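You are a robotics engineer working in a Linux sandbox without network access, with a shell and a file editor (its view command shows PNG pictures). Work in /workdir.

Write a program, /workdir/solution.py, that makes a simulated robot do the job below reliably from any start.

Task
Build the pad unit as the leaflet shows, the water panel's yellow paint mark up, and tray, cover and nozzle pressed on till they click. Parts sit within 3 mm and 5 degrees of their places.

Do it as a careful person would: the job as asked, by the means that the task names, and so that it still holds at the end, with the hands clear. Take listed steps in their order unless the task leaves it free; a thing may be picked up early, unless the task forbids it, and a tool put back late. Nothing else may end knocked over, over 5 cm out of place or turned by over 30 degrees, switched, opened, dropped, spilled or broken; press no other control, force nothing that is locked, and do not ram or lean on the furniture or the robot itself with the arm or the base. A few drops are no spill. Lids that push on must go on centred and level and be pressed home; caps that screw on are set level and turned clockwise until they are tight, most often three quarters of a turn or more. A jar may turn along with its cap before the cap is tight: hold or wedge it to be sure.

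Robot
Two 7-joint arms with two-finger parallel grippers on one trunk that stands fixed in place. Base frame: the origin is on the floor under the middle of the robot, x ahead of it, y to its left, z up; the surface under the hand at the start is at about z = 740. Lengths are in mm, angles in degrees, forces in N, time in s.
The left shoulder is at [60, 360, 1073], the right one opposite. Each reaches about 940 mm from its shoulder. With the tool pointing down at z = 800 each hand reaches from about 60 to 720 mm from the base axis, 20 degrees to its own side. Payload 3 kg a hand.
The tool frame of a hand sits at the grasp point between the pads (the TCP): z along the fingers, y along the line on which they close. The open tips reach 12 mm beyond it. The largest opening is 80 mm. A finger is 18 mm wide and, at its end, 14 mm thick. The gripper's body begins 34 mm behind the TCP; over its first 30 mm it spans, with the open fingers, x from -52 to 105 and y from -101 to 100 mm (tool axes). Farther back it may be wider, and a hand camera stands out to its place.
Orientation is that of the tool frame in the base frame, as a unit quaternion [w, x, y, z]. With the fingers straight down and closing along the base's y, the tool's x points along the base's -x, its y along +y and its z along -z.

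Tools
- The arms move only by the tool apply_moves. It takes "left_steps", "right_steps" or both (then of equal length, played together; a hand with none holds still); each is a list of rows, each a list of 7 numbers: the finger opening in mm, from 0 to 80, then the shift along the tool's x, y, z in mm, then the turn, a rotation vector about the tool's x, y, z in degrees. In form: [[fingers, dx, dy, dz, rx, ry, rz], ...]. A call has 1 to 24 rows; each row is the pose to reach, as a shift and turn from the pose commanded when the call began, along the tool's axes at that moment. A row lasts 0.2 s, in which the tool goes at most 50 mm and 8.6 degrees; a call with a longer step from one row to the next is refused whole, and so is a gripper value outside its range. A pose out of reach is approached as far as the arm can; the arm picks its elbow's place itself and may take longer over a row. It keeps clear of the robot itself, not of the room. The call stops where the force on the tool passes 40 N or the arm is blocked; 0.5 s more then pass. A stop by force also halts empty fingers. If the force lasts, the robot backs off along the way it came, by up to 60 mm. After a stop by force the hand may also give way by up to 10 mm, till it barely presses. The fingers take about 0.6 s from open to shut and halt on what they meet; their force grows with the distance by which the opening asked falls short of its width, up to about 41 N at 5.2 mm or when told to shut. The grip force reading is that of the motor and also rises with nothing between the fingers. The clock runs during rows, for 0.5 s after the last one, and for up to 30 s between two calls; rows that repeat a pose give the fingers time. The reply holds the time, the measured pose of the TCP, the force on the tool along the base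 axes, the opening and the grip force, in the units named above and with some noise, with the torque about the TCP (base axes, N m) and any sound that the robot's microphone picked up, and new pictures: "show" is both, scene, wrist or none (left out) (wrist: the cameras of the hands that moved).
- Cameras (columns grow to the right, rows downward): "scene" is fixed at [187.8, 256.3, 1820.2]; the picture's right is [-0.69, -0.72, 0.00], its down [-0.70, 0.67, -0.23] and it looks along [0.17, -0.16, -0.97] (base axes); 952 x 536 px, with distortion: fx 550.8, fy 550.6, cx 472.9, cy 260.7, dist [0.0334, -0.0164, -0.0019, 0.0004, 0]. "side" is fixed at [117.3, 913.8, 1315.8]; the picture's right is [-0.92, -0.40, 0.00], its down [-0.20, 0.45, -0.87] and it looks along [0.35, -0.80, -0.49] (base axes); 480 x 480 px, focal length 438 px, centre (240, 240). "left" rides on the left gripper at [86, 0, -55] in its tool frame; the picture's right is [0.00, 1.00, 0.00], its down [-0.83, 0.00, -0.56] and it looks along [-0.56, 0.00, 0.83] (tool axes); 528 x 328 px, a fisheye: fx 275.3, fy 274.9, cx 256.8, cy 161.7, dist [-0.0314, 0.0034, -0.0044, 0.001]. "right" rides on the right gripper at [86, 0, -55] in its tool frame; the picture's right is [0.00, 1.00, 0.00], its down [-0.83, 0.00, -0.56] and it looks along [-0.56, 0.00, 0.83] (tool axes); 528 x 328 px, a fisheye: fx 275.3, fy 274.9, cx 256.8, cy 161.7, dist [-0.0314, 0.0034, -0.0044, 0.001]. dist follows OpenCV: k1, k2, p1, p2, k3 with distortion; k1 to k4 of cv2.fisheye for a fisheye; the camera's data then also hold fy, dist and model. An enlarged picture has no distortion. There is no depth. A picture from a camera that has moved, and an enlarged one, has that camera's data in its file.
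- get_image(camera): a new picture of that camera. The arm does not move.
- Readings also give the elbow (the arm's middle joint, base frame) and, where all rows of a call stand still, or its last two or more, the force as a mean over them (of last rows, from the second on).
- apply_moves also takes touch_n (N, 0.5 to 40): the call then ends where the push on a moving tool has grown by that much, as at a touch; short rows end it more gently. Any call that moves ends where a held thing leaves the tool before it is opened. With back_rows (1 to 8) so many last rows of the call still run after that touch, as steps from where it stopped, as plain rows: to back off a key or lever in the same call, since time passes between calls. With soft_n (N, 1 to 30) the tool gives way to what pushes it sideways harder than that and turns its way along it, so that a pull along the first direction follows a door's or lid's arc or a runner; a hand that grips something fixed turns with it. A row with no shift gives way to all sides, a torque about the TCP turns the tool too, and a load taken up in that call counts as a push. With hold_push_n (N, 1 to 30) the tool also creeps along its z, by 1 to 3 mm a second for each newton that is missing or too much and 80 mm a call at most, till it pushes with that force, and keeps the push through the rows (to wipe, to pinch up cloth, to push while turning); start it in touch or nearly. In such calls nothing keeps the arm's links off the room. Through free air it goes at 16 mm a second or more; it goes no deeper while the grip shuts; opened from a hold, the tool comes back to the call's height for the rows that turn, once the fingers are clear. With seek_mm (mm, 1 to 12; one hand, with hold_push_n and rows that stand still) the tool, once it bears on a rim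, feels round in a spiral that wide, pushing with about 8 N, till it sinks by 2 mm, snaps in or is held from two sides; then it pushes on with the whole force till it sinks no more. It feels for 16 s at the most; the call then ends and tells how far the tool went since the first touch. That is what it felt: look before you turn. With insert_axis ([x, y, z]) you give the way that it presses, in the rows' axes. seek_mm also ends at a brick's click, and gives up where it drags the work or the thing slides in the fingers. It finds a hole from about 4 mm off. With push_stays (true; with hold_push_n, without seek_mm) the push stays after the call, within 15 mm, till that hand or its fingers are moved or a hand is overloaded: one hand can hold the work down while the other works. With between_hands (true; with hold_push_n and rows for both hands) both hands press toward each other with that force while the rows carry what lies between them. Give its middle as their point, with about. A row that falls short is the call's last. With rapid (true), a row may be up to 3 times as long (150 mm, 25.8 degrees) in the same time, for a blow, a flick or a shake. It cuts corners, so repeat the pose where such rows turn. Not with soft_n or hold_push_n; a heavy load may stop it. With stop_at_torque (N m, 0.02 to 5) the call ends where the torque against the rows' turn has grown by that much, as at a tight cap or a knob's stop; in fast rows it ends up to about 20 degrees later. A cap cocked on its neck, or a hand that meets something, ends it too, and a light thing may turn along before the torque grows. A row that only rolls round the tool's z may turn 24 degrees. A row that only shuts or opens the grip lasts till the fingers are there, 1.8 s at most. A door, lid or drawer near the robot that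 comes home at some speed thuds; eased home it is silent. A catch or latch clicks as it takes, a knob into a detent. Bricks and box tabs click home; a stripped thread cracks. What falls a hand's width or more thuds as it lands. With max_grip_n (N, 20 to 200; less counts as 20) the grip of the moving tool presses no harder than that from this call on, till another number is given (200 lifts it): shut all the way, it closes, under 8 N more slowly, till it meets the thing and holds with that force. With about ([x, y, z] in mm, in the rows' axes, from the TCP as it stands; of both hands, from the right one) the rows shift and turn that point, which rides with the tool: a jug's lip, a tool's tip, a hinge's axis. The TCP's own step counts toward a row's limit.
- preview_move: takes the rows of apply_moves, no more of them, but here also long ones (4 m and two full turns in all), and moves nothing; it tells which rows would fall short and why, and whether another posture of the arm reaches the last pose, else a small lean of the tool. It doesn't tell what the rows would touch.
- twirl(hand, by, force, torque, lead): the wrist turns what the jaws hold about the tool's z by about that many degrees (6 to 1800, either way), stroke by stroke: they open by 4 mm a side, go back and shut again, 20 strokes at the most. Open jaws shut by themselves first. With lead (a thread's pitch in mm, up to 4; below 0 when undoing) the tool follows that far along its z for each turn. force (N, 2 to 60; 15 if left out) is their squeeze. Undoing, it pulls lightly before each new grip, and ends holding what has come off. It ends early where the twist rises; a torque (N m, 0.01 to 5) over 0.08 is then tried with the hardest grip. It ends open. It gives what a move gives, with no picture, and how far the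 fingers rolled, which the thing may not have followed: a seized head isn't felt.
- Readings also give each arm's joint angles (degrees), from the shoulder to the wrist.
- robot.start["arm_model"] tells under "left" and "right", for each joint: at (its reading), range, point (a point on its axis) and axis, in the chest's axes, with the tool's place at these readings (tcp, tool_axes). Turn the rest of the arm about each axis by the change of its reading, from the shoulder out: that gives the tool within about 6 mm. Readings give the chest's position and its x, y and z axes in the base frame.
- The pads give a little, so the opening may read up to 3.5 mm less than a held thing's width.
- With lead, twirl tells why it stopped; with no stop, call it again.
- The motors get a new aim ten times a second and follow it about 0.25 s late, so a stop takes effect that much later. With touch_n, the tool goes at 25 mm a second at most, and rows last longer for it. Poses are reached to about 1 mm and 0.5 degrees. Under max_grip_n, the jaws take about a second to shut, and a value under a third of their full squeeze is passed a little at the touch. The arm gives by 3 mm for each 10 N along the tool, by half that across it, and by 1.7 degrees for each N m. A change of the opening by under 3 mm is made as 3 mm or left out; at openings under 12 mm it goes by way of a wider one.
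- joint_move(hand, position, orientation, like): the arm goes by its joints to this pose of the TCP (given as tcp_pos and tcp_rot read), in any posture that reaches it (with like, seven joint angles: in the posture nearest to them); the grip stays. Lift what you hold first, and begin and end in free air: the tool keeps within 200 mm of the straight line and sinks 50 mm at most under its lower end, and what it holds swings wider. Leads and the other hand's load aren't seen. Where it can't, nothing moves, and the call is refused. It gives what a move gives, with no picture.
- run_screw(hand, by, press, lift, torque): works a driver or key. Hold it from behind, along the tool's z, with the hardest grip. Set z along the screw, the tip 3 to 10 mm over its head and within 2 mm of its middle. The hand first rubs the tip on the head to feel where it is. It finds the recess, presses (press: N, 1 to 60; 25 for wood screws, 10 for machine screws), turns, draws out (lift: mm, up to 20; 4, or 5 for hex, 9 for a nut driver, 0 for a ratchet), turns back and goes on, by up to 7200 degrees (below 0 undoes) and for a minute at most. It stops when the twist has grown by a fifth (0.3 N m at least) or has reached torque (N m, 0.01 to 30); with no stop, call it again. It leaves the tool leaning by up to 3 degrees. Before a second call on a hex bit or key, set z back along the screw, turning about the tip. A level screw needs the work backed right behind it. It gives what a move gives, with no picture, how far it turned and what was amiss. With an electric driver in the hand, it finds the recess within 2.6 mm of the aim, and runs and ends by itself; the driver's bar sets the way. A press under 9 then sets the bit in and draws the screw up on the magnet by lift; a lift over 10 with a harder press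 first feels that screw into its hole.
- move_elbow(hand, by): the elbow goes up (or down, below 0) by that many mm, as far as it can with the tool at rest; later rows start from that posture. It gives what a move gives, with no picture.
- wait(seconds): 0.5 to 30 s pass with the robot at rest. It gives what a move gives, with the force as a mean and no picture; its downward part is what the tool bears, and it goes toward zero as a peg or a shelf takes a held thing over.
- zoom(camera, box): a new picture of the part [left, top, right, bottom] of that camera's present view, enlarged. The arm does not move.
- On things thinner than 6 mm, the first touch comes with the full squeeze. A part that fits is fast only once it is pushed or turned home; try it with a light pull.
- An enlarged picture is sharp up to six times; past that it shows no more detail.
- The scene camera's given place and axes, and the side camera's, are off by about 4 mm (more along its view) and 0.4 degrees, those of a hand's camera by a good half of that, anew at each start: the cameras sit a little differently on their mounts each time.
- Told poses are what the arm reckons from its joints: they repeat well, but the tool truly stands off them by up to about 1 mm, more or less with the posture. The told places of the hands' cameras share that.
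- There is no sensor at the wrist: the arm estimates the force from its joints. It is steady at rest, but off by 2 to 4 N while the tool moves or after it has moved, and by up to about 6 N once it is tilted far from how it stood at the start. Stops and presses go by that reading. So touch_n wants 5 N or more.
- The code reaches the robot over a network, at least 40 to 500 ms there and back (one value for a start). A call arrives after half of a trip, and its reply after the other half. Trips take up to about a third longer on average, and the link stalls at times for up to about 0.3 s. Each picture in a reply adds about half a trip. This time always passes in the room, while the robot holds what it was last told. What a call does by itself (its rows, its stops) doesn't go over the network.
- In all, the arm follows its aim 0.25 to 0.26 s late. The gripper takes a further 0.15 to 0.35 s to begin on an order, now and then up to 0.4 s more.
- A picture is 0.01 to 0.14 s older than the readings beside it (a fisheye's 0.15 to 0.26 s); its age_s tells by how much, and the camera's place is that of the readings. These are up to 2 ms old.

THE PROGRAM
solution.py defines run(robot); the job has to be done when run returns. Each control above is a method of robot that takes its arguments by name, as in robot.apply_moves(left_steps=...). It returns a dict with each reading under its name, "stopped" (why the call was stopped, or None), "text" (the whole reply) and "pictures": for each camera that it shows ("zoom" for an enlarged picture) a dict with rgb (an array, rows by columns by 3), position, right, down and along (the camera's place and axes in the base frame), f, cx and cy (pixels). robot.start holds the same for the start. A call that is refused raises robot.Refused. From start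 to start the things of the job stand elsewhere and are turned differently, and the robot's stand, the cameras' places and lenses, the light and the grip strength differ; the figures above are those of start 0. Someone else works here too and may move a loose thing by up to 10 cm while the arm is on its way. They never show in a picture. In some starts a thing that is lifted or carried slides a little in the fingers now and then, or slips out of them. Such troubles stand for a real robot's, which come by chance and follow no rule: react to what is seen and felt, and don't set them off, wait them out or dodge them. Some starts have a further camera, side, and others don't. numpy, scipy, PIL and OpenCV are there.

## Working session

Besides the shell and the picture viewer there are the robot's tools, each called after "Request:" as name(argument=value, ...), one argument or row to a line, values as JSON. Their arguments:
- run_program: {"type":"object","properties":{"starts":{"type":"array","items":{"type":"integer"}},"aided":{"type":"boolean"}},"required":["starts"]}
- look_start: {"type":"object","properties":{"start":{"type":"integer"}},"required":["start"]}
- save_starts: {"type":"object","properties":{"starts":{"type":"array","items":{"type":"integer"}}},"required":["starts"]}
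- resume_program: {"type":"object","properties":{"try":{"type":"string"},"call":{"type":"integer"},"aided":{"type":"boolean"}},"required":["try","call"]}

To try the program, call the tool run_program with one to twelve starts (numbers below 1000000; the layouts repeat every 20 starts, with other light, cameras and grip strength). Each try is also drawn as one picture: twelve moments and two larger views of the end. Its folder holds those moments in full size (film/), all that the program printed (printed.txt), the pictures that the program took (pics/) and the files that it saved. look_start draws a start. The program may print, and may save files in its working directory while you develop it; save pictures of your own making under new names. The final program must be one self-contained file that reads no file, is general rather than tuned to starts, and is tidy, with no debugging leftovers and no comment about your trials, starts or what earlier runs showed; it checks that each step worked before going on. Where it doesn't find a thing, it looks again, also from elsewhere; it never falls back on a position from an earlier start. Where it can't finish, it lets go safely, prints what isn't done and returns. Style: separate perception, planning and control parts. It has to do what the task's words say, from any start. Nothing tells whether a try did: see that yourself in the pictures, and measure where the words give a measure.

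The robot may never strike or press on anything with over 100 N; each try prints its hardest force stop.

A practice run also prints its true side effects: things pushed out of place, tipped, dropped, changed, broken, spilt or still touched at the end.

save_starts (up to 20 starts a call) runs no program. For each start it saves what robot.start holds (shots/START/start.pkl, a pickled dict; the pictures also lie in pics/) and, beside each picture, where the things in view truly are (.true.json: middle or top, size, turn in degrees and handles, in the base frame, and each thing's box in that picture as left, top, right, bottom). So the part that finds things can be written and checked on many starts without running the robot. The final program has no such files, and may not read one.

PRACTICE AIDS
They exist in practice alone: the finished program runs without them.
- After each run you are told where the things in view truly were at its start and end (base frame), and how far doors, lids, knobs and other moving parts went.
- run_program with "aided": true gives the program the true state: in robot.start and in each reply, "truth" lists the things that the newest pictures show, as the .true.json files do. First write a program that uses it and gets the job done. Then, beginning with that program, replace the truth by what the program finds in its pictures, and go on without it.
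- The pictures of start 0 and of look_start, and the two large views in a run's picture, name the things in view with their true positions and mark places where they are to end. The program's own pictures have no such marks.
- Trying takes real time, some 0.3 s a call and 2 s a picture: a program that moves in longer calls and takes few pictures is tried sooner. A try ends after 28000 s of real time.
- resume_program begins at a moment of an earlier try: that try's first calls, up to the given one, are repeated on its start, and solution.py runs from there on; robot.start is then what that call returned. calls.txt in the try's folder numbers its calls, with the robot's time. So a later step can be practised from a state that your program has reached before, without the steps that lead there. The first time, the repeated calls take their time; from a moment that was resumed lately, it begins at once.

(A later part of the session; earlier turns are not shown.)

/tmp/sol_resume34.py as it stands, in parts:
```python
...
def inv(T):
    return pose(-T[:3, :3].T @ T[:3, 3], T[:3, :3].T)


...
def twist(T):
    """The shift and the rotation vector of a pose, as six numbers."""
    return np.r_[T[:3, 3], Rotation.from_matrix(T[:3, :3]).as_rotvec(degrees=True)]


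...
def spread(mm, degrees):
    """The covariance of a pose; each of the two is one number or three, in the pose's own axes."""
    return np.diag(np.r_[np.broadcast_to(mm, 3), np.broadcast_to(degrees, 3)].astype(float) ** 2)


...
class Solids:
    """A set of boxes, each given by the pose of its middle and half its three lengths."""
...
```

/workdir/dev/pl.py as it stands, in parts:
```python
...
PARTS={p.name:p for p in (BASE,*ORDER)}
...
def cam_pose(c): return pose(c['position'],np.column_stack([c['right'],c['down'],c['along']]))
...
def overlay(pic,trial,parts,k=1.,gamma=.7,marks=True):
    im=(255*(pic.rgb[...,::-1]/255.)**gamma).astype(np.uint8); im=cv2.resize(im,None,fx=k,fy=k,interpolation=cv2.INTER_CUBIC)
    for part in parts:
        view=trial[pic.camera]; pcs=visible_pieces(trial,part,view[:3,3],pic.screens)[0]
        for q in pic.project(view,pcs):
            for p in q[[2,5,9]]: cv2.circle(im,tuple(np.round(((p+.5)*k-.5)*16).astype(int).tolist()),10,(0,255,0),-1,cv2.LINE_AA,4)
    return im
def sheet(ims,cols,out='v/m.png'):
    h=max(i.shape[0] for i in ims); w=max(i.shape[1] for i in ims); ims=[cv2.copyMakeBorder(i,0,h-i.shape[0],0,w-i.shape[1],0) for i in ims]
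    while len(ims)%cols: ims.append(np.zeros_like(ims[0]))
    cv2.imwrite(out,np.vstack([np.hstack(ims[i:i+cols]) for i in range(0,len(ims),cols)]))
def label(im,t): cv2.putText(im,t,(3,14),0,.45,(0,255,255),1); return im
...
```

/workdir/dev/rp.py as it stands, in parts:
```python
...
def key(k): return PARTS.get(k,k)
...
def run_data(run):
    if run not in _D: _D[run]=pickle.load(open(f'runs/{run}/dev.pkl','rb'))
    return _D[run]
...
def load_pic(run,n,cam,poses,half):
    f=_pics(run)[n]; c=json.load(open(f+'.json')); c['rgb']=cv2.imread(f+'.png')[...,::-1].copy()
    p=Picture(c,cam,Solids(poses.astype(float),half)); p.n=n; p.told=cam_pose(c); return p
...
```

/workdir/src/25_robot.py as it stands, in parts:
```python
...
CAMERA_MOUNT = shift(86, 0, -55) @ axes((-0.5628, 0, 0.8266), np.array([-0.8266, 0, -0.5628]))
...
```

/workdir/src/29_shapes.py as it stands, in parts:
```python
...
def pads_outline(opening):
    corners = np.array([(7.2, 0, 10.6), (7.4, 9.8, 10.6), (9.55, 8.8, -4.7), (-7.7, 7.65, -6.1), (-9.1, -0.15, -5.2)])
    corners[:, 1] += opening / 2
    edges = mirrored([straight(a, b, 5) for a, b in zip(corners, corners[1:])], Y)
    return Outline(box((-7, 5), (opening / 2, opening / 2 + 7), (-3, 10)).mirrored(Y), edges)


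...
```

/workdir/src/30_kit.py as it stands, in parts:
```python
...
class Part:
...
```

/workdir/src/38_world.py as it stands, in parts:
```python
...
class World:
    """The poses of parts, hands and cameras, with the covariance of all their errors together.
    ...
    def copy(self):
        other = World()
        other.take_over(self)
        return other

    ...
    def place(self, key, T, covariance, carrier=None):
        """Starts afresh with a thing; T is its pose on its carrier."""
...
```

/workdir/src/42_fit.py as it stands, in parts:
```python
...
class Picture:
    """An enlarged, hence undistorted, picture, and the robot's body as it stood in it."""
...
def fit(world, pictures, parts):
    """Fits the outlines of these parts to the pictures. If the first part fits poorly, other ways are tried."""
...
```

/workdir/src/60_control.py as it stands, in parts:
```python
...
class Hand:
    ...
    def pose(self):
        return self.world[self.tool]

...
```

```bash
cd /workdir; cat dev/devtail.py; cat dev/rp.py; cat dev/sf.py
```

```text
import pickle, time, traceback
np.set_printoptions(suppress=True, linewidth=200, precision=2)
DEV={'calls':[],'fits':[],'n':0,'t':0,'truth':{}}
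LOG=open('log.txt','w')
def log(*a): print('%3d %5.0f'%(DEV['n'],DEV['t']),*a,flush=True,file=LOG)
NAMES={'drain strainer':STRAINER,'short pad frame':FRAME,'small water panel':PANEL,'black water tray':TRAY,'splash cover':COVER,'feed nozzle':NOZZLE,'drain base':BASE}
def dev_call(link,name,args,reply):
    DEV['n']+=1; DEV['t']=link.readings.get('time',0)
    if name=='zoom':
        reply['pictures']['zoom']['n']=DEV['n']
        for t in reply.get('truth',[]):
            if t['name'] in NAMES: DEV['truth'][NAMES[t['name']]]=(DEV['n'],t)
    if name not in('zoom','wait'):
        DEV['calls'].append((DEV['n'],name,args,{k:v for k,v in reply.items() if k not in('pictures','text','truth')}))
        extra=[l for l in reply['text'].split('\n') if not l.startswith(('time','left_','right_','chest','left joints','right joints','stops so far')) and 'as much as was asked' not in l]
        if extra: log('TEXT',[l[:300] for l in extra])
_pi=Picture.__init__
def _init(self,data,*a): _pi(self,data,*a); self.n=data.get('n')
Picture.__init__=_init
def dev_name(k): return getattr(k,'name',k)
def dev_world(W): return dict(local={dev_name(k):v for k,v in W.local.items()},carrier={dev_name(k):dev_name(v) for k,v in W.carrier.items()},slot={dev_name(k):v for k,v in W.slot.items() if k in W or dev_name(k)!='pads'},covariance=W.covariance.astype(np.float32),mounted=[p.name for p in W.mounted])
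CENTRE={BASE:52,STRAINER:12,FRAME:134.8,PANEL:0,TRAY:-25.5,COVER:-14.5,NOZZLE:7}
def dev_truth(W,part):
    if part not in DEV['truth'] or DEV['n']-DEV['truth'][part][0]>8: return ''
    t=DEV['truth'][part][1]; return ' T-B%s y%s t%s'%(np.round(np.array(t['centre'])-apply(W[part],[0,0,CENTRE[part]]),1),t['yaw'],t['tilt'])
def dev_fit(eyes,tag,W,pictures,parts,result,motion=None,frame=None):
    if tag=='follow':
        tag+=' '+','.join('%.2f:%.0f'%(r.support[parts[0]],r.evidence)+'*'*(r is result) for r in DEV['follow'])
        if not result: result=DEV.get('rejected') or DEV['follow'][-1]; tag+=' NONE'
    DEV['rejected']=None
    trial=result.world; support={p:result.support.get(p,0) for p in parts}
    DEV['fits'].append(dict(tag=tag,motion=motion,frame=frame,pics=[(p.n,p.camera,p.screens.poses.astype(np.float32),p.screens.half) for p in pictures],parts=[p.name for p in parts],prior=dev_world(W),post=dev_world(trial),support={p.name:v for p,v in support.items()},widths={h.name:h.width for h in eyes.hands}))
    log('#%d'%(len(DEV['fits'])-1),tag,''.join(p.camera[0] for p in pictures),'; '.join('%s %.2f d%.1f/%.1f%s'%(p.name,support[p],*apart(W[p],trial[p]),dev_truth(trial,p)) for p in parts))
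def dev_plan(tag,part,plan): log(tag,part.name,plan and (plan.hand.name,'%.1f'%plan.cost,np.round(twist(plan.grasp.tool)),plan.grasp.opening,np.round(plan.pick),None if plan.target is None else np.round(plan.target[:3,3])))
def dev_state(job,part,*more):
    W=job.world; log('  >',*more,part.name,'off',np.round(twist(inv(W.nearest_seat(part))@W[part]),1),'doubt',W.doubt(part,SUPPORT[part],apply(W[part],part.feet)),
        *[('slid',np.round(twist(h.held@h.grasp.tool),1)) for h in job.hands if h.load is part])
_run=run
def run(robot):
    t=time.process_time()
    try: _run(robot)
    except Exception as e: traceback.print_exc(file=LOG); print('EXC',repr(e))
    log('cpu',time.process_time()-t)
    if 'truth' in robot.start:
        T={t['name']:t for t in robot.get_image(camera='scene').get('truth',[])}
        b=np.array((T.get('drain base') or DEV['truth'].get(BASE,(0,dict(centre=[0,0,0])))[1])['centre'])
        log('END base',b,*['%s %s'%(NAMES[k].name,np.array(t['centre'])-b) for k,t in T.items() if k in NAMES and NAMES[k] is not BASE])
    pickle.dump(dict(calls=DEV['calls'],fits=DEV['fits'],start={k:v for k,v in robot.start.items() if k!='pictures'}),open('dev.pkl','wb'))
# replay tools
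exec(open('/workdir/dev/pl.py').read())
def key(k): return PARTS.get(k,k)
def load_world(d):
    W=World(); W.local={key(k):v for k,v in d['local'].items() if k!='pads'}; W.carrier={key(k):key(v) for k,v in d['carrier'].items()}; W.slot={key(k):v for k,v in d['slot'].items()}
    W.covariance=d['covariance'].astype(float); W.mounted=[PARTS[p] for p in d['mounted']]; return W
_D={}
def run_data(run):
    if run not in _D: _D[run]=pickle.load(open(f'runs/{run}/dev.pkl','rb'))
    return _D[run]
_P={}
def _pics(run):
    if run not in _P:
        calls=[int(l.split()[0]) for l in open(f'runs/{run}/calls.txt') if l.split()[-1]=='zoom']
        files=sorted(glob.glob(f'runs/{run}/pics/*_zoom.png'),key=lambda f:int(os.path.basename(f).split('_')[0]))
        if len(calls)!=len(files):
            calls=calls[-len(files):]; first=run_data(run)['fits'][0]['pics'][0][0]; calls=[c-calls[0]+first for c in calls]
        _P[run]={n-int(os.environ.get('OFF',0)):f[:-4] for n,f in zip(calls,files)}
    return _P[run]
def load_pic(run,n,cam,poses,half):
    f=_pics(run)[n]; c=json.load(open(f+'.json')); c['rgb']=cv2.imread(f+'.png')[...,::-1].copy()
    p=Picture(c,cam,Solids(poses.astype(float),half)); p.n=n; p.told=cam_pose(c); return p
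def load_fit(run,i):
    F=run_data(run)['fits'][i]
    return load_world(F['prior']),load_world(F['post']),[load_pic(run,*p) for p in F['pics']],[PARTS[p] for p in F['parts']]
# sf.py run fit[:pic,pic] ... [-c cols] [-k scale] [-r refit] [-g gamma]
exec(open('/workdir/dev/rp.py').read())
import argparse; A=argparse.ArgumentParser(); A.add_argument('run'); A.add_argument('fits',nargs='+'); A.add_argument('-c',type=int,default=2); A.add_argument('-k',type=float,default=1.); A.add_argument('-r',action='store_true'); A.add_argument('-p',action='store_true'); A.add_argument('-n',action='store_true'); A.add_argument('-g',type=float,default=.7); a=A.parse_args()
ims=[]
for spec in a.fits:
    i,_,sel=spec.partition(':'); W,T,pics,parts=load_fit(a.run,int(i))
    if a.r:
        R=fit(W,pics,parts) if run_data(a.run)['fits'][int(i)].get('motion') is None else follow(W,pics,parts[0],parts[1:],*(run_data(a.run)['fits'][int(i)][k] for k in('motion','frame')),0.42); T,sup=R.world,R.support; print(i,{p.name:(round(float(v),2),twist(inv(W[p])@T[p])) for p,v in sup.items()})
    for j,p in enumerate(pics):
        if not sel or str(j) in sel.split(','):
            im=overlay(p,W if a.p else T,[] if a.n else parts,a.k*528/max(p.size)*(1.4 if p.camera=='scene' else 1),a.g); ims.append(label(im,f'#{i}:{j} {p.camera} n{p.n} f{p.f:.0f}'))
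sheet(ims,a.c)
```

```bash
cd /workdir; export OMP_NUM_THREADS=1; python dev/sf.py 046_start153 0 1 28 -k 1.3; cat dev/pl.py | head -60; cat src/29_shapes.py | sed -n 1,104p | grep -n "pads" -A14 | head -40; grep -h "track . pads" runs/04[0-6]*/log.txt | awk '{print $7}' | sort | tr '\n' ' '
```

```text
# perception lab
import sys,glob,pickle,json,os,time
os.chdir('/workdir')
DEV={}
def log(*a): print(*a)
for f in sorted(glob.glob('src/*.py')):
    if os.path.basename(f)<'45': exec(compile(open(f).read(),f,'exec'))
np.set_printoptions(suppress=True,precision=2,linewidth=200)
PARTS={p.name:p for p in (BASE,*ORDER)}
NAMES={'drain strainer':STRAINER,'short pad frame':FRAME,'small water panel':PANEL,'black water tray':TRAY,'splash cover':COVER,'feed nozzle':NOZZLE,'drain base':BASE}
def truth_pose(part,t):
    x,y,z=t['centre']; R=turn(Z,t['yaw']+90)
    if part is BASE: return shift(x,y,752)@R
    if part is STRAINER: return shift(x,y,752)
    if part is PANEL: return shift(x,y,752)@part.rests[0]
    off=0
    return shift(x,y,752)@R@shift(off)@part.rests[0]
def start_truth(n):
    T={}
    for f in glob.glob(f'/workdir/shots/{n%20}/pics/*.true.json'):
        for t in json.load(open(f))['things']:
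            if t['name'] in NAMES: T[NAMES[t['name']]]=truth_pose(NAMES[t['name']],t)
    return T
def cam_pose(c): return pose(c['position'],np.column_stack([c['right'],c['down'],c['along']]))
def grown(S,by): return Solids(S.poses,S.half+by)
def old_shots():
    "close-ups of start 7 with nothing moved"
    out=[]
    for f in sorted(glob.glob('runs/00[345]_start7/pics/*_zoom.png')):
        c=json.load(open(f[:-4]+'.json')); c['rgb']=cv2.imread(f)[...,::-1].copy(); C=cam_pose(c)
        scr=grown(gripper_solids(80),2).at(C@inv(CAMERA_MOUNT)) if C[2,3]<1300 else box(1,1,1)
        out.append(dict(name=f[5:8]+'/'+os.path.basename(f)[:3],pic=c,screens=scr,poses=start_truth(7),held=None,tag='',cam='hand' if C[2,3]<1300 else 'scene'))
    return out
def run_shots(run):
    D=pickle.load(open(f'runs/{run}/dev.pkl','rb')); arms={h:Arm(D['start'],h) for h in('left','right')}; out=[]
    for i,s in enumerate(D['shots']):
        scr=box(1,1,1); held=None
        for h,(T,q,w,load) in s['hands'].items():
            scr=scr+grown(gripper_solids(w),2).at(T)
            if h!=s['cam']: scr=scr+Solids([pose(m) for m in arms[h].balls(q[None])[0]],np.outer(Arm.RADII,[.9]*3))
            if load: held=PARTS[load]
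        out.append(dict(s,name=f'{run}/{i}',screens=scr,poses={PARTS[k]:T for k,T in s['poses'].items()},held=held))
    return out
def overlay(pic,trial,parts,k=1.,gamma=.7,marks=True):
    im=(255*(pic.rgb[...,::-1]/255.)**gamma).astype(np.uint8); im=cv2.resize(im,None,fx=k,fy=k,interpolation=cv2.INTER_CUBIC)
    for part in parts:
        view=trial[pic.camera]; pcs=visible_pieces(trial,part,view[:3,3],pic.screens)[0]
        for q in pic.project(view,pcs):
            for p in q[[2,5,9]]: cv2.circle(im,tuple(np.round(((p+.5)*k-.5)*16).astype(int).tolist()),10,(0,255,0),-1,cv2.LINE_AA,4)
    return im
def sheet(ims,cols,out='v/m.png'):
    h=max(i.shape[0] for i in ims); w=max(i.shape[1] for i in ims); ims=[cv2.copyMakeBorder(i,0,h-i.shape[0],0,w-i.shape[1],0) for i in ims]
    while len(ims)%cols: ims.append(np.zeros_like(ims[0]))
    cv2.imwrite(out,np.vstack([np.hstack(ims[i:i+cols]) for i in range(0,len(ims),cols)]))
def label(im,t): cv2.putText(im,t,(3,14),0,.45,(0,255,255),1); return im
def single(s,parts,cam=(1.5,.25),part_sd=(.4,.3)):
    W=World()
    for p,T in s['poses'].items(): W.place(p,T,spread(*part_sd) if p is not s['held'] else spread(1.5,1))
    W.place('cam',cam_pose(s['pic']),spread(*cam) if s['cam']!='scene' else spread(4,.4)); pic=Picture(s['pic'],'cam',s['screens'])
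    trial,sup=fit(W,[pic],[p for p in parts if p in W])
9:def pads_outline(opening):
10-    corners = np.array([(7.2, 0, 10.6), (7.4, 9.8, 10.6), (9.55, 8.8, -4.7), (-7.7, 7.65, -6.1), (-9.1, -0.15, -5.2)])
11-    corners[:, 1] += opening / 2
12-    edges = mirrored([straight(a, b, 5) for a, b in zip(corners, corners[1:])], Y)
13-    return Outline(box((-7, 5), (opening / 2, opening / 2 + 7), (-3, 10)).mirrored(Y), edges)
14-
15-
16-def base_outline():
17-    post = (box(36, (110, 145.3), (5, 45)) + box(36, (137, 145.3), (45, 101))
18-            + box((29.7, 36), (122, 145.3), (45, 101)).mirrored(X)
19-            + box(36, (142, 145.3), (101, 105)) + box((33.5, 36), (122, 145.3), (101, 105)).mirrored(X))
20-    pan = box(49, 157, (0, 6)) + box((47.2, 50), 156, (0, 35)).mirrored(X) + box(46, (157.2, 160), (0, 35)).mirrored(Y)
21-    along = (chain((35.9, 145.4, 35), (35.9, 145.4, 104.6), (35.8, 122, 104.6), (35.8, 122, 45.2), (35.7, 110, 45.2),
22-                   (35.7, 110, 6))
23-             + chain((29.7, 137, 45), (29.7, 122, 45), (29.7, 122, 100.5), (29.7, 137, 100.5), (29.7, 137, 45))
0.45 0.72 0.72 0.73 0.73 0.73 0.74 0.74 0.74 0.74 0.74 0.74 0.74 0.74 0.75 0.75 Traceback (most recent call last):
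  File "/workdir/dev/sf.py", line 6, in <module>
    i,_,sel=spec.partition(':'); W,T,pics,parts=load_fit(a.run,int(i))
                                                ~~~~~~~~^^^^^^^^^^^^^^
  File "<string>", line 25, in load_fit
KeyError: 'pads'
```

View /workdir/v/m.png

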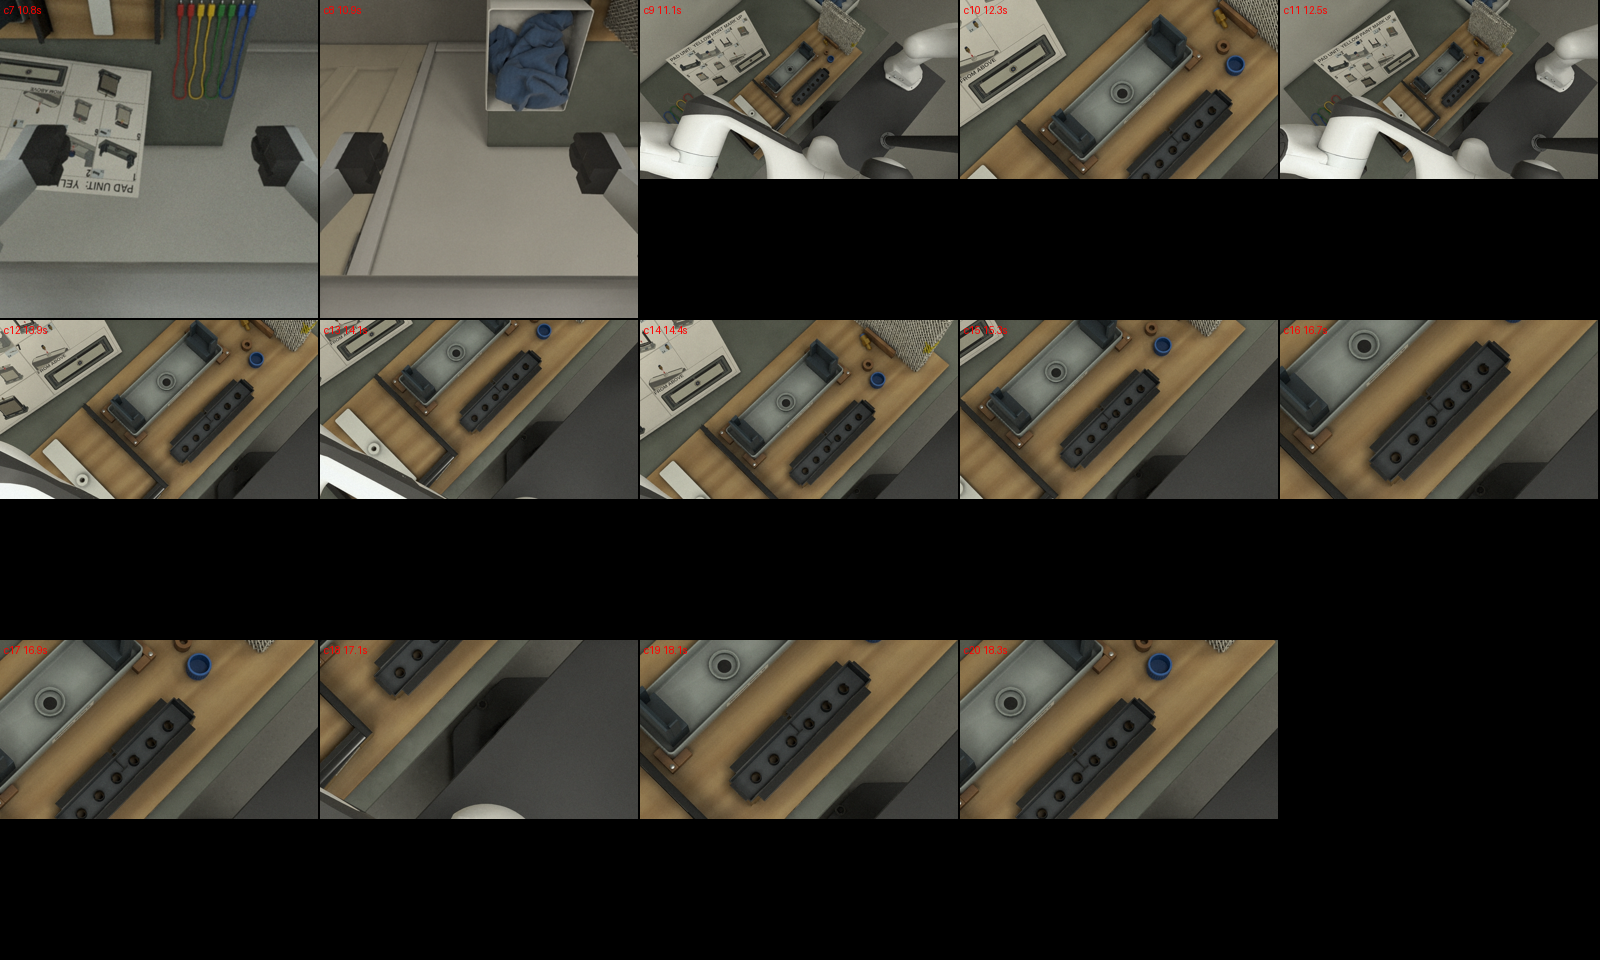

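```bash
cd /workdir; export OMP_NUM_THREADS=1; cat > dev/pads.py <<'E'
exec(open('/workdir/dev/rp.py').read())
def load_pads(run,i):
    F=run_data(run)['fits'][i]; cam=F['pics'][0][1]
    pads=Part("pads",Solids(),pads_outline(F['widths'][cam])); PARTS['pads']=pads
    d=F['prior']; W=World(); W.local={key(k):v for k,v in d['local'].items()}; W.carrier={key(k):key(v) for k,v in d['carrier'].items()}; W.slot={key(k):v for k,v in d['slot'].items()}; W.covariance=d['covariance'].astype(float)
    p=load_pic(run,*F['pics'][0]); return W,p,pads,F
if __name__=='__main__':
  ims=[]
  for run in sys.argv[1:]:
    for i in (0,1):
        W,p,pads,F=load_pads(run,i)
        R=fit(W,[p],[pads]); print(run,p.camera,F['widths'],'%.2f %.1f'%(R.support[pads],R.evidence),twist(inv(W[p.camera])@R.world[p.camera]))
        for T in (W,R.world): ims.append(label(overlay(p,T,[pads],1.5,.6),run+p.camera))
  sheet(ims,2)
E
python dev/pads.py 046_start153 046_start156; sed -n 1,16p src/29_shapes.py; grep -n "CAMERA_MOUNT" src/25_robot.py
```

```text
046_start153 left {'left': 80.0, 'right': 80.0} 0.45 -6.0 [-1.2  -0.89  0.51  0.04 -0.09 -0.06]
046_start153 right {'left': 80.0, 'right': 80.0} 0.73 -1.6 [-0.13 -0.49  1.    0.02  0.03  0.07]
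046_start156 left {'left': 80.0, 'right': 80.0} 0.72 -4.3 [-0.64  1.18  4.66 -0.03 -0.08 -0.11]
046_start156 right {'left': 80.0, 'right': 80.0} 0.73 -3.9 [ 0.22 -1.37  5.11  0.07 -0.   -0.03]
LIGHT, WARM = 0, 1
BLACK = colour((-9, -0.25), (-0.85, -0.2))


def board_outline():
    return Outline(box(*BOARD_SIZE, (-1, 0)), [], colour=colour(warm=0.22))


def pads_outline(opening):
    corners = np.array([(7.2, 0, 10.6), (7.4, 9.8, 10.6), (9.55, 8.8, -4.7), (-7.7, 7.65, -6.1), (-9.1, -0.15, -5.2)])
    corners[:, 1] += opening / 2
    edges = mirrored([straight(a, b, 5) for a, b in zip(corners, corners[1:])], Y)
    return Outline(box((-7, 5), (opening / 2, opening / 2 + 7), (-3, 10)).mirrored(Y), edges)


def base_outline():
6:CAMERA_MOUNT = shift(86, 0, -55) @ axes((-0.5628, 0, 0.8266), np.array([-0.8266, 0, -0.5628]))
```

View /workdir/v/m.png

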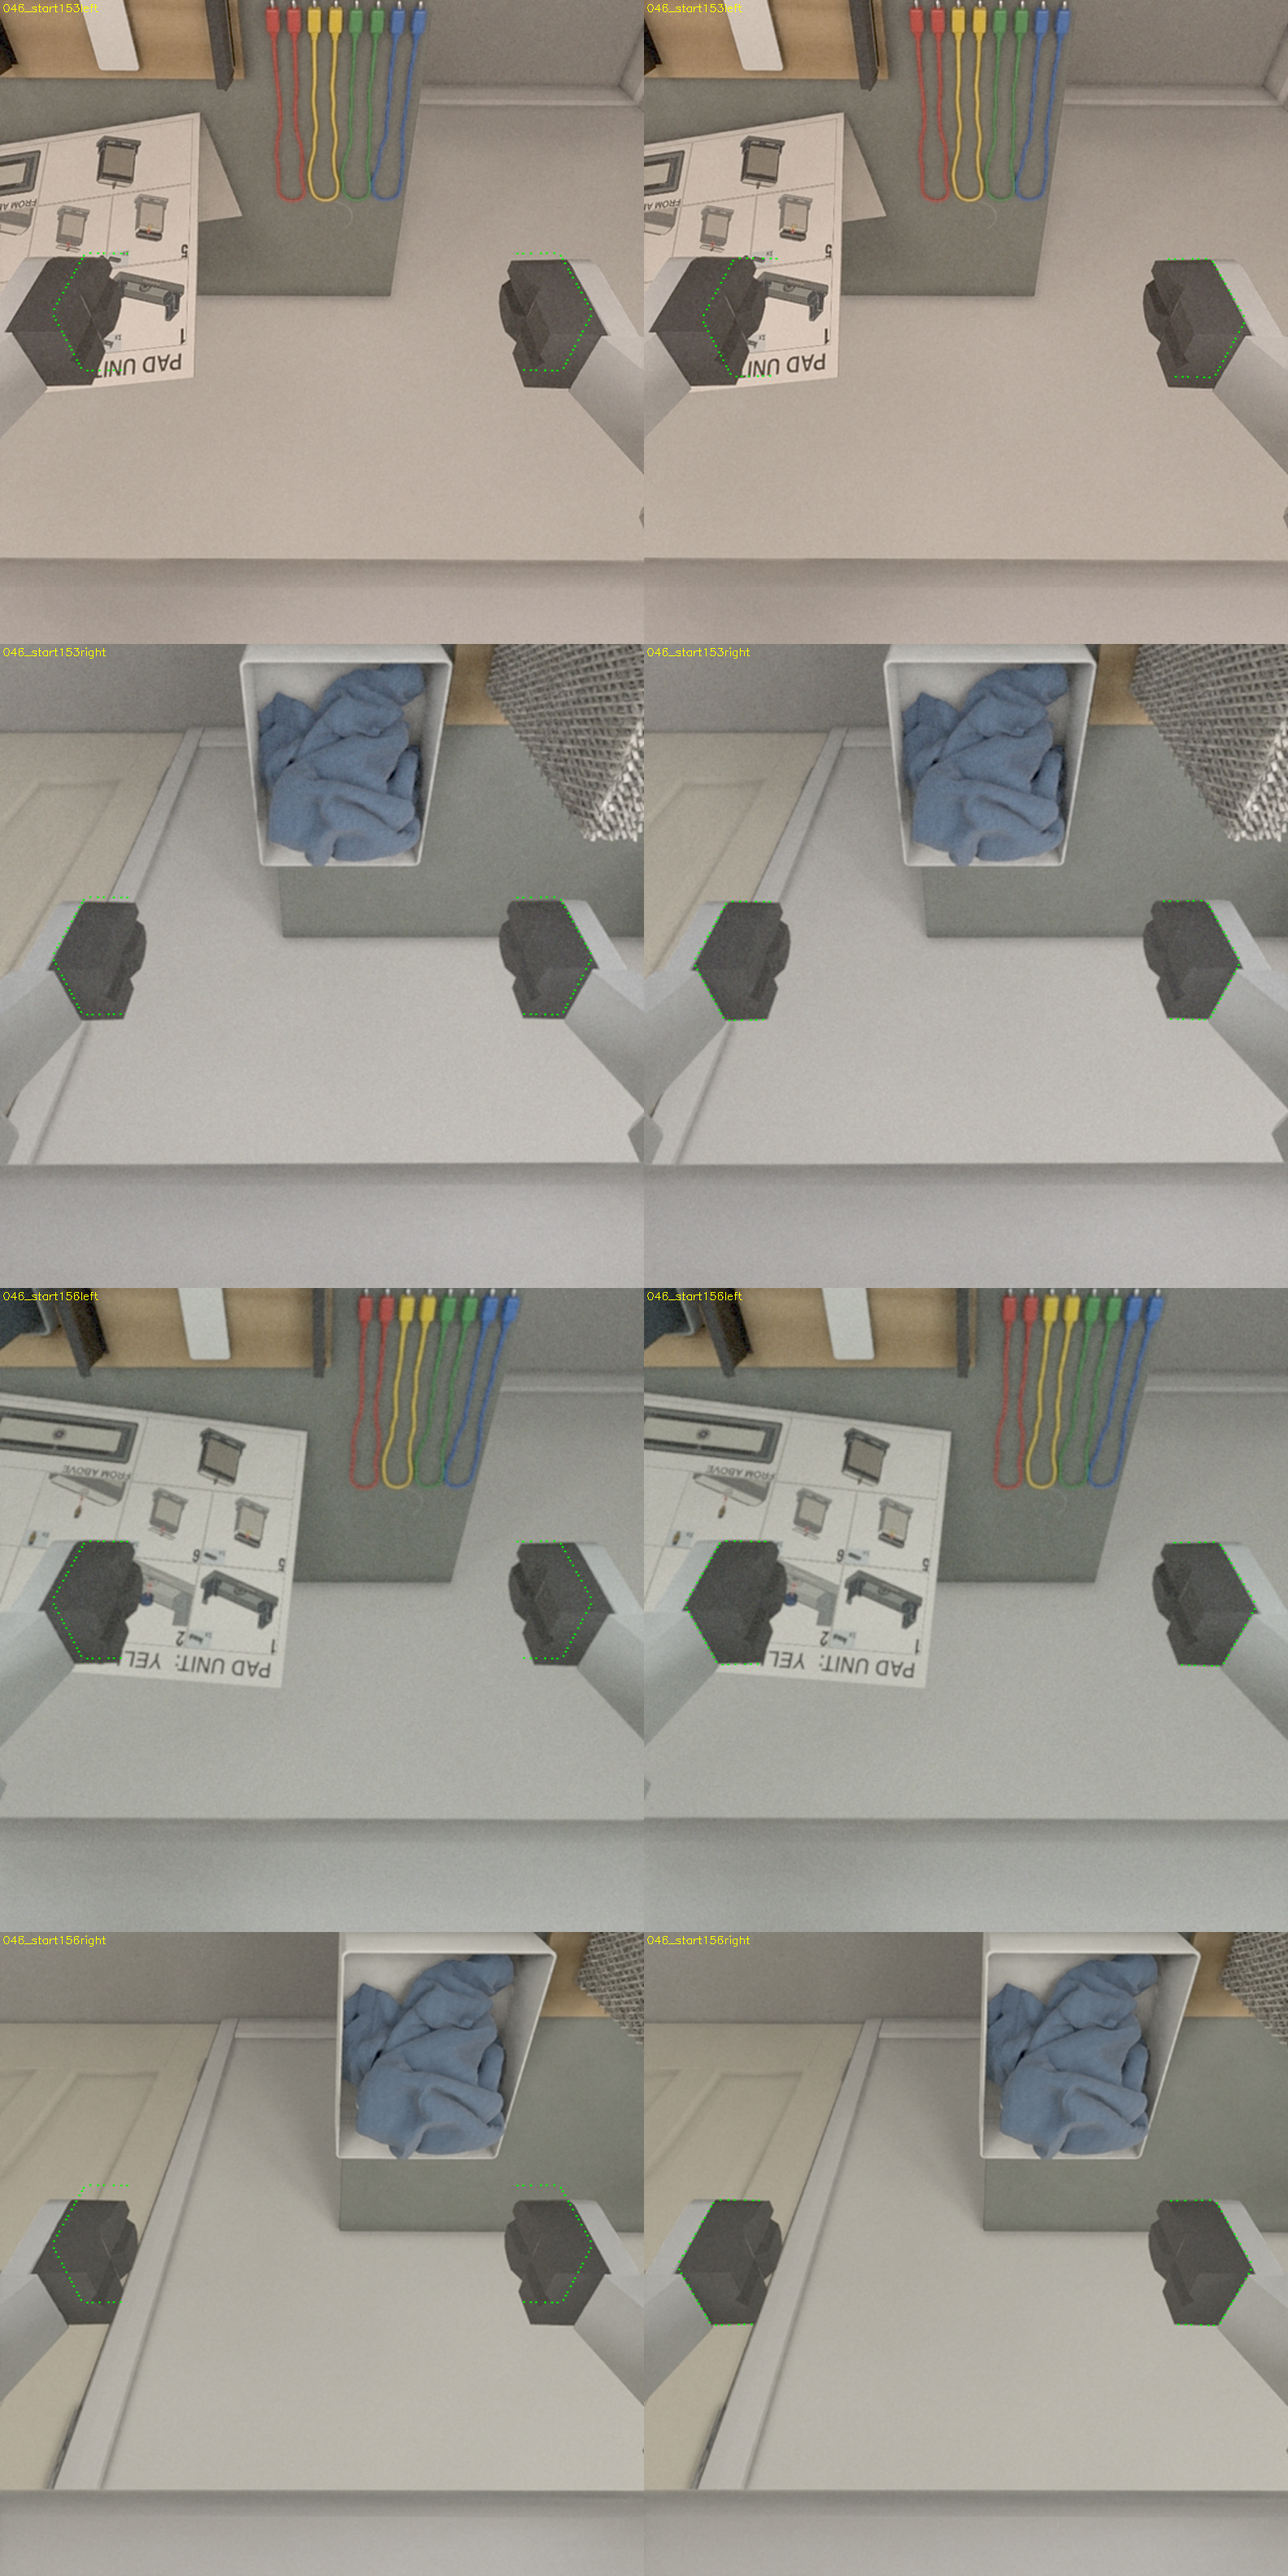

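```bash
cd /workdir; export OMP_NUM_THREADS=1; cat > dev/pads2.py <<'E'
exec(open('/workdir/dev/rp.py').read())
pads=Part("pads",Solids(),pads_outline(80.0))
def one(f,cov):
    c=json.load(open(f[:-4]+'.json')); c['rgb']=cv2.imread(f)[...,::-1].copy()
    W=World(); W.place('cam',CAMERA_MOUNT,cov); W.place(pads,pose(),spread(.1,0))
    p=Picture(c,'cam',Solids()); R=fit(W,[p],[pads]); return R.support[pads],twist(inv(CAMERA_MOUNT)@R.world['cam'])
seen=set(); rows=[]
for run in sorted(glob.glob('runs/04[1-5]_start*'))+sorted(glob.glob('runs/03*_start*')):
    n=run.split('start')[1]
    if n in seen: continue
    fs=sorted(glob.glob(run+'/pics/*_zoom.png'))[:2]
    if len(fs)<2 or cam_pose(json.load(open(fs[0][:-4]+'.json')))[2,3]>1400: continue
    seen.add(n)
    for f in fs:
        a=one(f,spread((1.4,1.4,2.5),.22)); b=one(f,spread((2.5,2.5,6),.22)); rows.append(np.r_[a[0],b[0],b[1][:3],a[1][:3]])
        if min(a[0],b[0])<.68 or np.abs(b[1][:3]).max()>7: print(f,np.round(rows[-1],2))
rows=np.array(rows); print(len(rows),'mean',rows.mean(0),'sd',rows.std(0),'min',rows.min(0),'max',rows.max(0),sep='\n')
E
python dev/pads2.py
```

```text
runs/041_start118/pics/008_zoom.png [ 0.52  0.73 -4.39 -0.35  4.38 -2.55 -1.34  1.27]
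runs/042_start132/pics/009_zoom.png [ 0.73  0.73 -0.29  0.57  7.92 -0.27  0.56  7.81]
runs/044_start141/pics/007_zoom.png [0.66 0.67 1.28 0.01 1.58 1.18 0.01 1.56]
runs/044_start145/pics/008_zoom.png [0.29 0.74 2.97 1.83 4.76 1.01 0.18 1.32]
runs/045_start153/pics/007_zoom.png [ 0.45  0.72  2.49  1.26  8.16 -1.2  -0.89  0.51]
runs/032_start86/pics/007_zoom.png [ 0.3   0.74 -1.69  2.72  5.73  0.65  0.64  1.52]
runs/034_start46/pics/007_zoom.png [ 0.25  0.75 -0.72 -0.1   9.17 -0.06  0.25 -0.37]
runs/035_start96/pics/010_zoom.png [ 0.37  0.73 -1.21  2.87  6.62 -0.45  0.22  1.74]
runs/038_start101/pics/007_zoom.png [0.67 0.67 0.81 0.51 2.68 0.74 0.48 2.64]
runs/038_start110/pics/008_zoom.png [ 0.41  0.72 -2.16  1.13  6.16  0.09 -0.78  2.16]
228
mean
[0.73 0.74 0.02 0.38 1.57 0.02 0.31 1.39]
sd
[0.07 0.01 1.31 1.25 2.83 1.15 1.16 2.64]
min
[ 0.25  0.67 -4.39 -3.11 -6.37 -3.02 -2.92 -6.26]
max
[0.75 0.76 3.15 3.33 9.17 2.9  3.13 7.81]
```

```bash
cd /workdir; export OMP_NUM_THREADS=1; head -75 runs/046_start156/log.txt | cut -c1-330 | grep -v "distinction"; cat src/30_kit.py | sed -n 1,185p
```

```text
  3     6 follow left 2 1.9s 41.0 want [-28 -32   0 131   0  81 -28] off 0.2
  5     9 follow right 2 3.5s 51.0 want [-28 -32   0 131   0  81 -28] off 0.3
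  7    10 #0 track l pads 0.72 d0.0/0.0
  8    10 #1 track r pads 0.73 d0.0/0.0
 10    10 #2 identify s base 0.75 d4.1/0.2
 10    10    in view 1.00 support 0.75
 12    10 #3 identify s frame 0.30 d5.1/0.2 T-B[ -9.7 252.6  -0.4] y-90.0 t90
 12    10    in view 0.96 support 0.30
 13    10 #4 identify s frame 0.34 d7.5/1.8 T-B[ 88.4 251.6  -0.3] y-90.0 t90
 13    10    in view 0.95 support 0.11
 14    10 #5 identify s frame 0.28 d11.8/2.5 T-B[-23.4 323.4  -0.3] y-90.0 t90
 14    10    in view 0.83 support 0.28
 15    10 #6 identify s panel 0.60 d12.5/1.4 T-B[ 107.8 -318.2   -0.5] y-32.0 t90
 15    10    in view 1.00 support 0.60
 15    10 #7 identify s panel 0.61 d12.3/1.2 T-B[ 108.1 -341.7   -0.5] y-32.0 t90
 15    10    in view 1.00 support 0.61
 15    10    ends panel 0.102 0.102
 16    10 #8 identify s tray 0.86 d10.3/2.2 T-B[-3.9 -9.1  0.5] y-90.0 t0
 16    10    in view 0.11 support 0.57
 16    10 #9 identify s tray 0.86 d10.3/2.2 T-B[-3.9 -9.1  0.5] y-90.0 t0
 16    10    in view 0.11 support 0.57
 17    10 #10 identify s tray 0.33 d5.6/0.9 T-B[-9.5 65.   0.5] y-90.0 t0
 17    10    in view 0.25 support 0.18
 17    10 #11 identify s tray 0.36 d7.9/4.6 T-B[-4.2 61.   0.5] y-90.0 t0
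 17    10    in view 0.22 support 0.18
 18    10 #12 identify s tray 0.36 d19.1/0.5 T-B[137.3 -94.1  12.5] y-90.0 t0
 18    10    in view 0.80 support 0.07
 18    10 #13 identify s tray 0.30 d5.4/0.1 T-B[135.3 -79.6  12.5] y-90.0 t0
 18    10    in view 0.90 support 0.02
 19    10 #14 identify s tray 0.69 d8.5/0.2 T-B[-11.3  -9.8  -0.5] y-90.0 t0
 19    10    in view 0.00 support 0.29
 19    10 #15 identify s tray 0.69 d8.5/0.2 T-B[-11.3  -9.8  -0.5] y-90.0 t0
 19    10    in view 0.00 support 0.29
 20    10 #16 identify s tray 0.25 d2.9/0.8 T-B[-14.9  59.9  -0.5] y-90.0 t0
 20    10    in view 0.10 support -0.05
 20    10 #17 identify s tray 0.30 d4.6/0.6 T-B[-15.5  56.9  -0.5] y-90.0 t0
 20    10    in view 0.09 support -0.02
 21    10 #18 identify s tray 0.40 d14.2/0.4 T-B[123.7 -74.7  11.3] y-90.0 t0
 21    10    in view 0.98 support 0.16
 21    10 #19 identify s tray 0.34 d14.8/0.1 T-B[125.4 -82.9  11.5] y-90.0 t0
 21    10    in view 0.86 support 0.11
 22    10 #20 identify s tray 0.58 d4.6/1.2 T-B[130.4 -76.5   9.2] y-90.0 t0
 22    10    in view 0.95 support 0.23
 22    10 #21 identify s tray 0.62 d4.3/1.2 T-B[130.7 -76.4   9.2] y-90.0 t0
 22    10    in view 0.95 support 0.26
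 23    10 #22 identify s tray 0.61 d15.2/2.3 T-B[131.4 -89.5   9.1] y-90.0 t0
 23    10    in view 0.80 support 0.45
 23    10 #23 identify s tray 0.57 d8.5/2.3 T-B[130.7 -79.3   9. ] y-90.0 t0
 23    10    in view 0.84 support 0.40
 24    10 #24 identify s tray 0.72 d10.1/6.4 T-B[-14.   46.2  -2.9] y-90.0 t0
 24    10    in view 0.01 support 0.32
 24    10 #25 identify s tray 0.49 d15.4/0.8 T-B[-18.3  45.3  -2.9] y-90.0 t0
 24    10    in view 0.23 support 0.33
 24    10    ends tray 0.097 0.097
 25    10 #26 identify s strainer 0.78 d4.8/1.5 T-B[-4.7 -4.5  0. ] y161.0 t0
# ==================================================================================================
# The model of the kit. Each part's own axes are those that it has in the finished unit: z up,
# y along the base, x to the base's far side.
# ==================================================================================================

BOARD_TOP, BOARD_THICKNESS = 752.0, 12.0
BASE_ON_BOARD = shift(60, -45)
BOARD_SIZE = np.array([170.0, 420.0])
BOARD_FIXTURES = (box(52, (21, 34), (0, 30)).mirrored(Y).at(shift(0, -360))
                  + cylinder(12.5, (0, 18)).at(shift(-20, -265))
                  + box((30, 62), (135, 172), (0, 12)).mirrored(X, Y).at(BASE_ON_BOARD))
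# The bench, the wall and the room beside the board, which is left to whatever stands there.
KEEP_OUT = (box((-250, 900), 1200, (-100, -BOARD_THICKNESS)) + box((460, 900), 1200, (0, 1200))
            + box((190, 460), (432, 1200), (0, 265)).mirrored(Y) + box((30, 190), (-1200, -432), (0, 145)))
# The room behind the board, which is used only where the bench is seen to be bare.
PLOTS = [box((190, 460), (y, y + 144), (0, 265)) for y in range(-432, 432, 144)]


@dataclass
class Grasp:
    tool: np.ndarray      # the tool's pose in the part's axes
    width: float
    opening: float
    cost: float = 0.0
    aside: float = 0.0    # the wide open hand stands off by this, and one finger draws the part in
    exact: bool = True    # if not, the part may turn as the fingers close, and end up narrower
    second: bool = False  # it is for a part that already stands in the unit

    def stance(self, taking):
        """The tool's pose in the part's axes and the opening, on taking the part or leaving it."""
        if taking and self.aside:
            return self.tool @ shift(y=self.aside), 80
        return self.tool, self.opening

    @property
    def error(self):
        """How the part may sit in the fingers, in the tool's axes. One that hangs from them lies flat between them."""
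        return spread((0.8, 0.2, 1), (0.15, 0.3, 0.2)) if self.second else spread((1, 0.5, 1), (0.7, 1, 0.7))

    @property
    def slip(self):
        """How it may have moved in them from one look to the next."""
        return spread((1, 0, 1), (0, 1.2, 0)) if self.second else spread((2.5, 0.3, 2.5), (0.6, 3, 0.9))


@dataclass(eq=False, repr=False)
class Part:
    name: str
    solids: Solids
    outline: Outline
    rests: tuple = (pose(),)      # how it may lie on the board, the usual way first
    seat: np.ndarray = field(default_factory=pose)      # its place in the base's axes
    turns: tuple = (0,)           # the turns about z that leave it the same
    foot: tuple = (0, 0, 0)       # a corner with which it enters the unit
    depth: float = 0.0            # how far above its seat it first meets the unit
    play: tuple = (0.2, 0.2)      # how loosely it sits there, along x and y
    tolerance: float = 2.8        # how far from its place it may seem to be, as first put in
    clicks: bool = False
    grasps: list = ()             # to mount it
    spare_grasps: list = ()       # only to move it to where there is more room
    second_grasps: list = ()      # for the other hand, where one cannot take it all the way
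    pushes: list = ()             # to press it home with the fingertips
    rim: tuple = ()               # where the fingertips set on to tip it upright, should it lie on its side
    under_grasps: list = ()       # to turn it over, should it lie upside down

    @property
    def feet(self):
        return np.array([(x, y, 1) for x in (-1, 1) for y in (-1, 1)]) * self.foot

    def lies_as_usual(self, T):
        return angle_between(T[2, :3], self.rests[0][2, :3]) < 20


def nearest_turn(part, T, other):
    """Of the poses that look the same as T, the one nearest to the other."""
    return max((T @ turn(Z, angle) for angle in part.turns), key=lambda same: np.sum(same[:3, :3] * other[:3, :3]))


def alike(part, T, other, distance, angle):
    return bool(np.less(apart(nearest_turn(part, T, other), other), (distance, angle)).all())


def grasp_family(point, approach, closing, width, play, tilts=(0,), cost=0.0, flipped=0.0):
    """Grasps at a point, tilted about the closing line; `flipped` prices the camera's other side."""
    straight = pose(point) @ axes(approach, closing)
    return [Grasp(straight @ turn(Y, tilt) @ turn(Z, flip), width, min(width + 2 * play, 80),
                  cost + abs(tilt) / 15 + extra)
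            for tilt in tilts for flip, extra in ((0, 0), (180, flipped)) if extra is not None]


def base_part():
    pan = box(50, 160, (0, 6)) + box((47, 50), 160, (0, 35)).mirrored(X) + box(50, (157, 160), (0, 35)).mirrored(Y)
    post = (box(36, (110, 145.5), (0, 45)) + box(36, (137, 145.5), (0, 105))
            + box((29.7, 36), (122, 145.5), (0, 105)).mirrored(X))
    return Part("base", pan + post.mirrored(Y), base_outline(), turns=(0, 180))


def strainer_part():
    tilts = (0, -12, 12, -20, 20, -28, 28)
    grasps = [grasp for aside, play in ((0, 8), (0, 4), (-4, 4), (4, 4))
              for grasp in grasp_family((aside, 0, 24), -Z, Y, 38, play, tilts, abs(aside) / 3 + (8 - play) / 4, None)]
    spare = []
    for forward in (0, -2, 2):
        spare += grasp_family((2 * forward, 0, 24), -Z, Y, 38, 4, range(-45, 46, 5), abs(forward) / 3, None)
        for side in (-1, 1):
            by_wall = grasp_family((forward, 16 * side, 23), -Z, Y, 5, 3, range(-25, 26, 5), 1 + abs(forward) / 3, None)
            spare += by_wall + [replace(grasp, aside=31 * side, cost=grasp.cost + 1) for grasp in by_wall]
    spare = [replace(grasp, exact=False) for grasp in spare]
    rests = (pose(), shift(12, 0, 19) @ axes(-X, Y))
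    return Part("strainer", cylinder(19, (0, 24)), strainer_outline(), rests, shift(z=6), tuple(range(0, 360, 10)),
                depth=9, play=(1, 1), grasps=grasps, spare_grasps=spare)


def frame_part():
    leg = box(28.5, (129.5, 136), (-1, 289.3)) + box((24.5, 28.5), (122, 134.5), (-1, 285.5)).mirrored(X)
    solids = leg.mirrored(Y) + box(28.5, 133, (-1, 22)) + box(19, 70, (-7, 0)) + box(8, 8, (-20, 0))
    grasps = [grasp for side in (-1, 1)
              for grasp in grasp_family((-23, side * 128.3, 112), X, -Y, 12.3, 14, (0, -15, 15), flipped=1.0)]
    return Part("frame", solids, frame_outline(), (shift(-135, 0, 28.4) @ turn(Y, 90),), shift(z=46),
                foot=(28, 135, -1), depth=60, play=(1.2, 1.2), grasps=grasps, spare_grasps=grasps)


def panel_part():
    grasps = grasp_family((0, -106.5, 60), Y, X, 41, 14, flipped=2.0)
    second = [replace(grasp, second=True) for along in (0, -35, 35, -70, 70)
              for grasp in grasp_family((0, along, 113), -Z, X, 41, 12, (0, -12, 12, -22, 22), cost=abs(along) / 35)]
    return Part("panel", box(20.5, 126.5, 123), panel_outline(), (shift(z=126.5) @ axes(-X, -Z),), shift(z=186),
                (0, 180), (20, 126, -123), depth=272, play=(3, 1.5), tolerance=2.1, grasps=grasps, second_grasps=second)


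def tray_part():
    solids = box(22.3, 127, (-50, 0)) + box(35.5, 113, (-2, 0)) + box(16.5, 132, (-2, 0))
    across = [grasp for along in (-20, 20) for grasp in grasp_family((0, along, 1), -Z, X, 70.5, 5, (0, -12, 12))]
    by_wall = [grasp for side, along in itertools.product((-28, 28), (-20, 20))
               for grasp in grasp_family((side, along, 1), -Z, X, 15, 4, (0, -12, 12))]
    pushes = grasp_family((0, 18, FINGER_TIP), -Z, X, 44, 0, (0, -12, 12))
    under = [grasp for along in (0, -20, 20) for grasp in grasp_family((0, along, -35), Z, X, 45, 8, (0, -12, 12))]
    rests = (shift(z=50), turn(Y, 180), shift(z=28) @ turn(Y, 75.5) @ shift(z=25))
    return Part("tray", solids, tray_outline(), rests, shift(z=338), foot=(22, 120, -50), depth=47, clicks=True,
                grasps=across, spare_grasps=by_wall, pushes=pushes, rim=(21, 0, 7), under_grasps=under)


def cover_part():
    solids = box(23, 127, (-20, -17)) + box(20, 112, (-27, -20)) + cylinder(13.8, (-17, 0))
    grasps = [grasp for angle, (tilts, height) in itertools.product((0, 90, 45, -45), (((0,), -3), ((-12, 12), -1.5)))
              for grasp in grasp_family((0, 0, height), -Z, direction(angle), 27, 9, tilts, cost=abs(angle) / 60)]
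    pushes = [grasp for angle in (0, 90)
              for grasp in grasp_family((0, 0, FINGER_TIP), -Z, direction(angle), 0, 0, (0, -12, 12))]
    return Part("cover", solids, cover_outline(), (shift(z=27),), shift(z=358), (0, 180), (20, 110, -27), depth=8,
                clicks=True, grasps=grasps, spare_grasps=grasps, pushes=pushes)


def nozzle_part():
    solids = cylinder(5.4, (-16, 0)) + cylinder(11, (0, 12)) + cylinder(8.4, (12, 30))
    grasps = [grasp for (tilt, height), play in itertools.product(((0, 3), (12, 4.5), (22, 5.5)), (7, 3.5))
              for grasp in grasp_family((height, 0, 22), -X, Y, 16.5, play, (-tilt,), (7 - play) / 4, flipped=3.0)]
    grasps += [grasp for angle in (0, 60, 120)
               for grasp in grasp_family((0, 0, 25), -Z, direction(angle), 16.5, 7, (0, -15, 15))]
    slants = [(np.array([0, np.cos(a), np.sin(a)]), max(22.0, 46 * abs(np.sin(a)) + 14 * abs(np.cos(a))))
              for a in np.radians([0, -15, 15, -30, 30, -45, 45, -75, 75, 90])]
    spare = [grasp for (closing, width), tilt, forward, height
             in itertools.product(slants, range(-50, 51, 5), (0, -4, 4), (3, 6))
             for grasp in grasp_family((height + min(abs(tilt) / 8, 2), 0, 7) + forward * np.cross(X, closing), -X,
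                                       closing, round(width), 4, (tilt,),
                                       3 * abs(closing[1] * closing[2]) + (abs(forward) + height - 3) / 6)]
    spare = [replace(grasp, exact=False) for grasp in spare]
    pushes = [grasp for angle in (0, 90)
              for grasp in grasp_family((0, 0, 30 + FINGER_TIP), -Z, direction(angle), 0, 0, (0, -12, 12))]
    rests = (shift(7, 0, 10) @ axes(-X, Y), shift(z=16))
    return Part("nozzle", solids, nozzle_outline(), rests, shift(z=358), tuple(range(0, 360, 60)), (0, 0, -16),
                depth=16, clicks=True, grasps=grasps, spare_grasps=spare, pushes=pushes)


BOARD = Part("board", box(*BOARD_SIZE, (-BOARD_THICKNESS, 0)), board_outline(), turns=(0, 180))
BASE, STRAINER, FRAME, PANEL = base_part(), strainer_part(), frame_part(), panel_part()
TRAY, COVER, NOZZLE = tray_part(), cover_part(), nozzle_part()
ORDER = (STRAINER, FRAME, PANEL, TRAY, COVER, NOZZLE)
SUPPORT = {STRAINER: BASE, FRAME: BASE, PANEL: FRAME, TRAY: FRAME, COVER: TRAY, NOZZLE: COVER}


def bearers_of(part):
    """The parts by which a part's seat is known."""
    return [SUPPORT[part], *([SUPPORT[SUPPORT[part]]] if SUPPORT[part] in SUPPORT else [])]
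```

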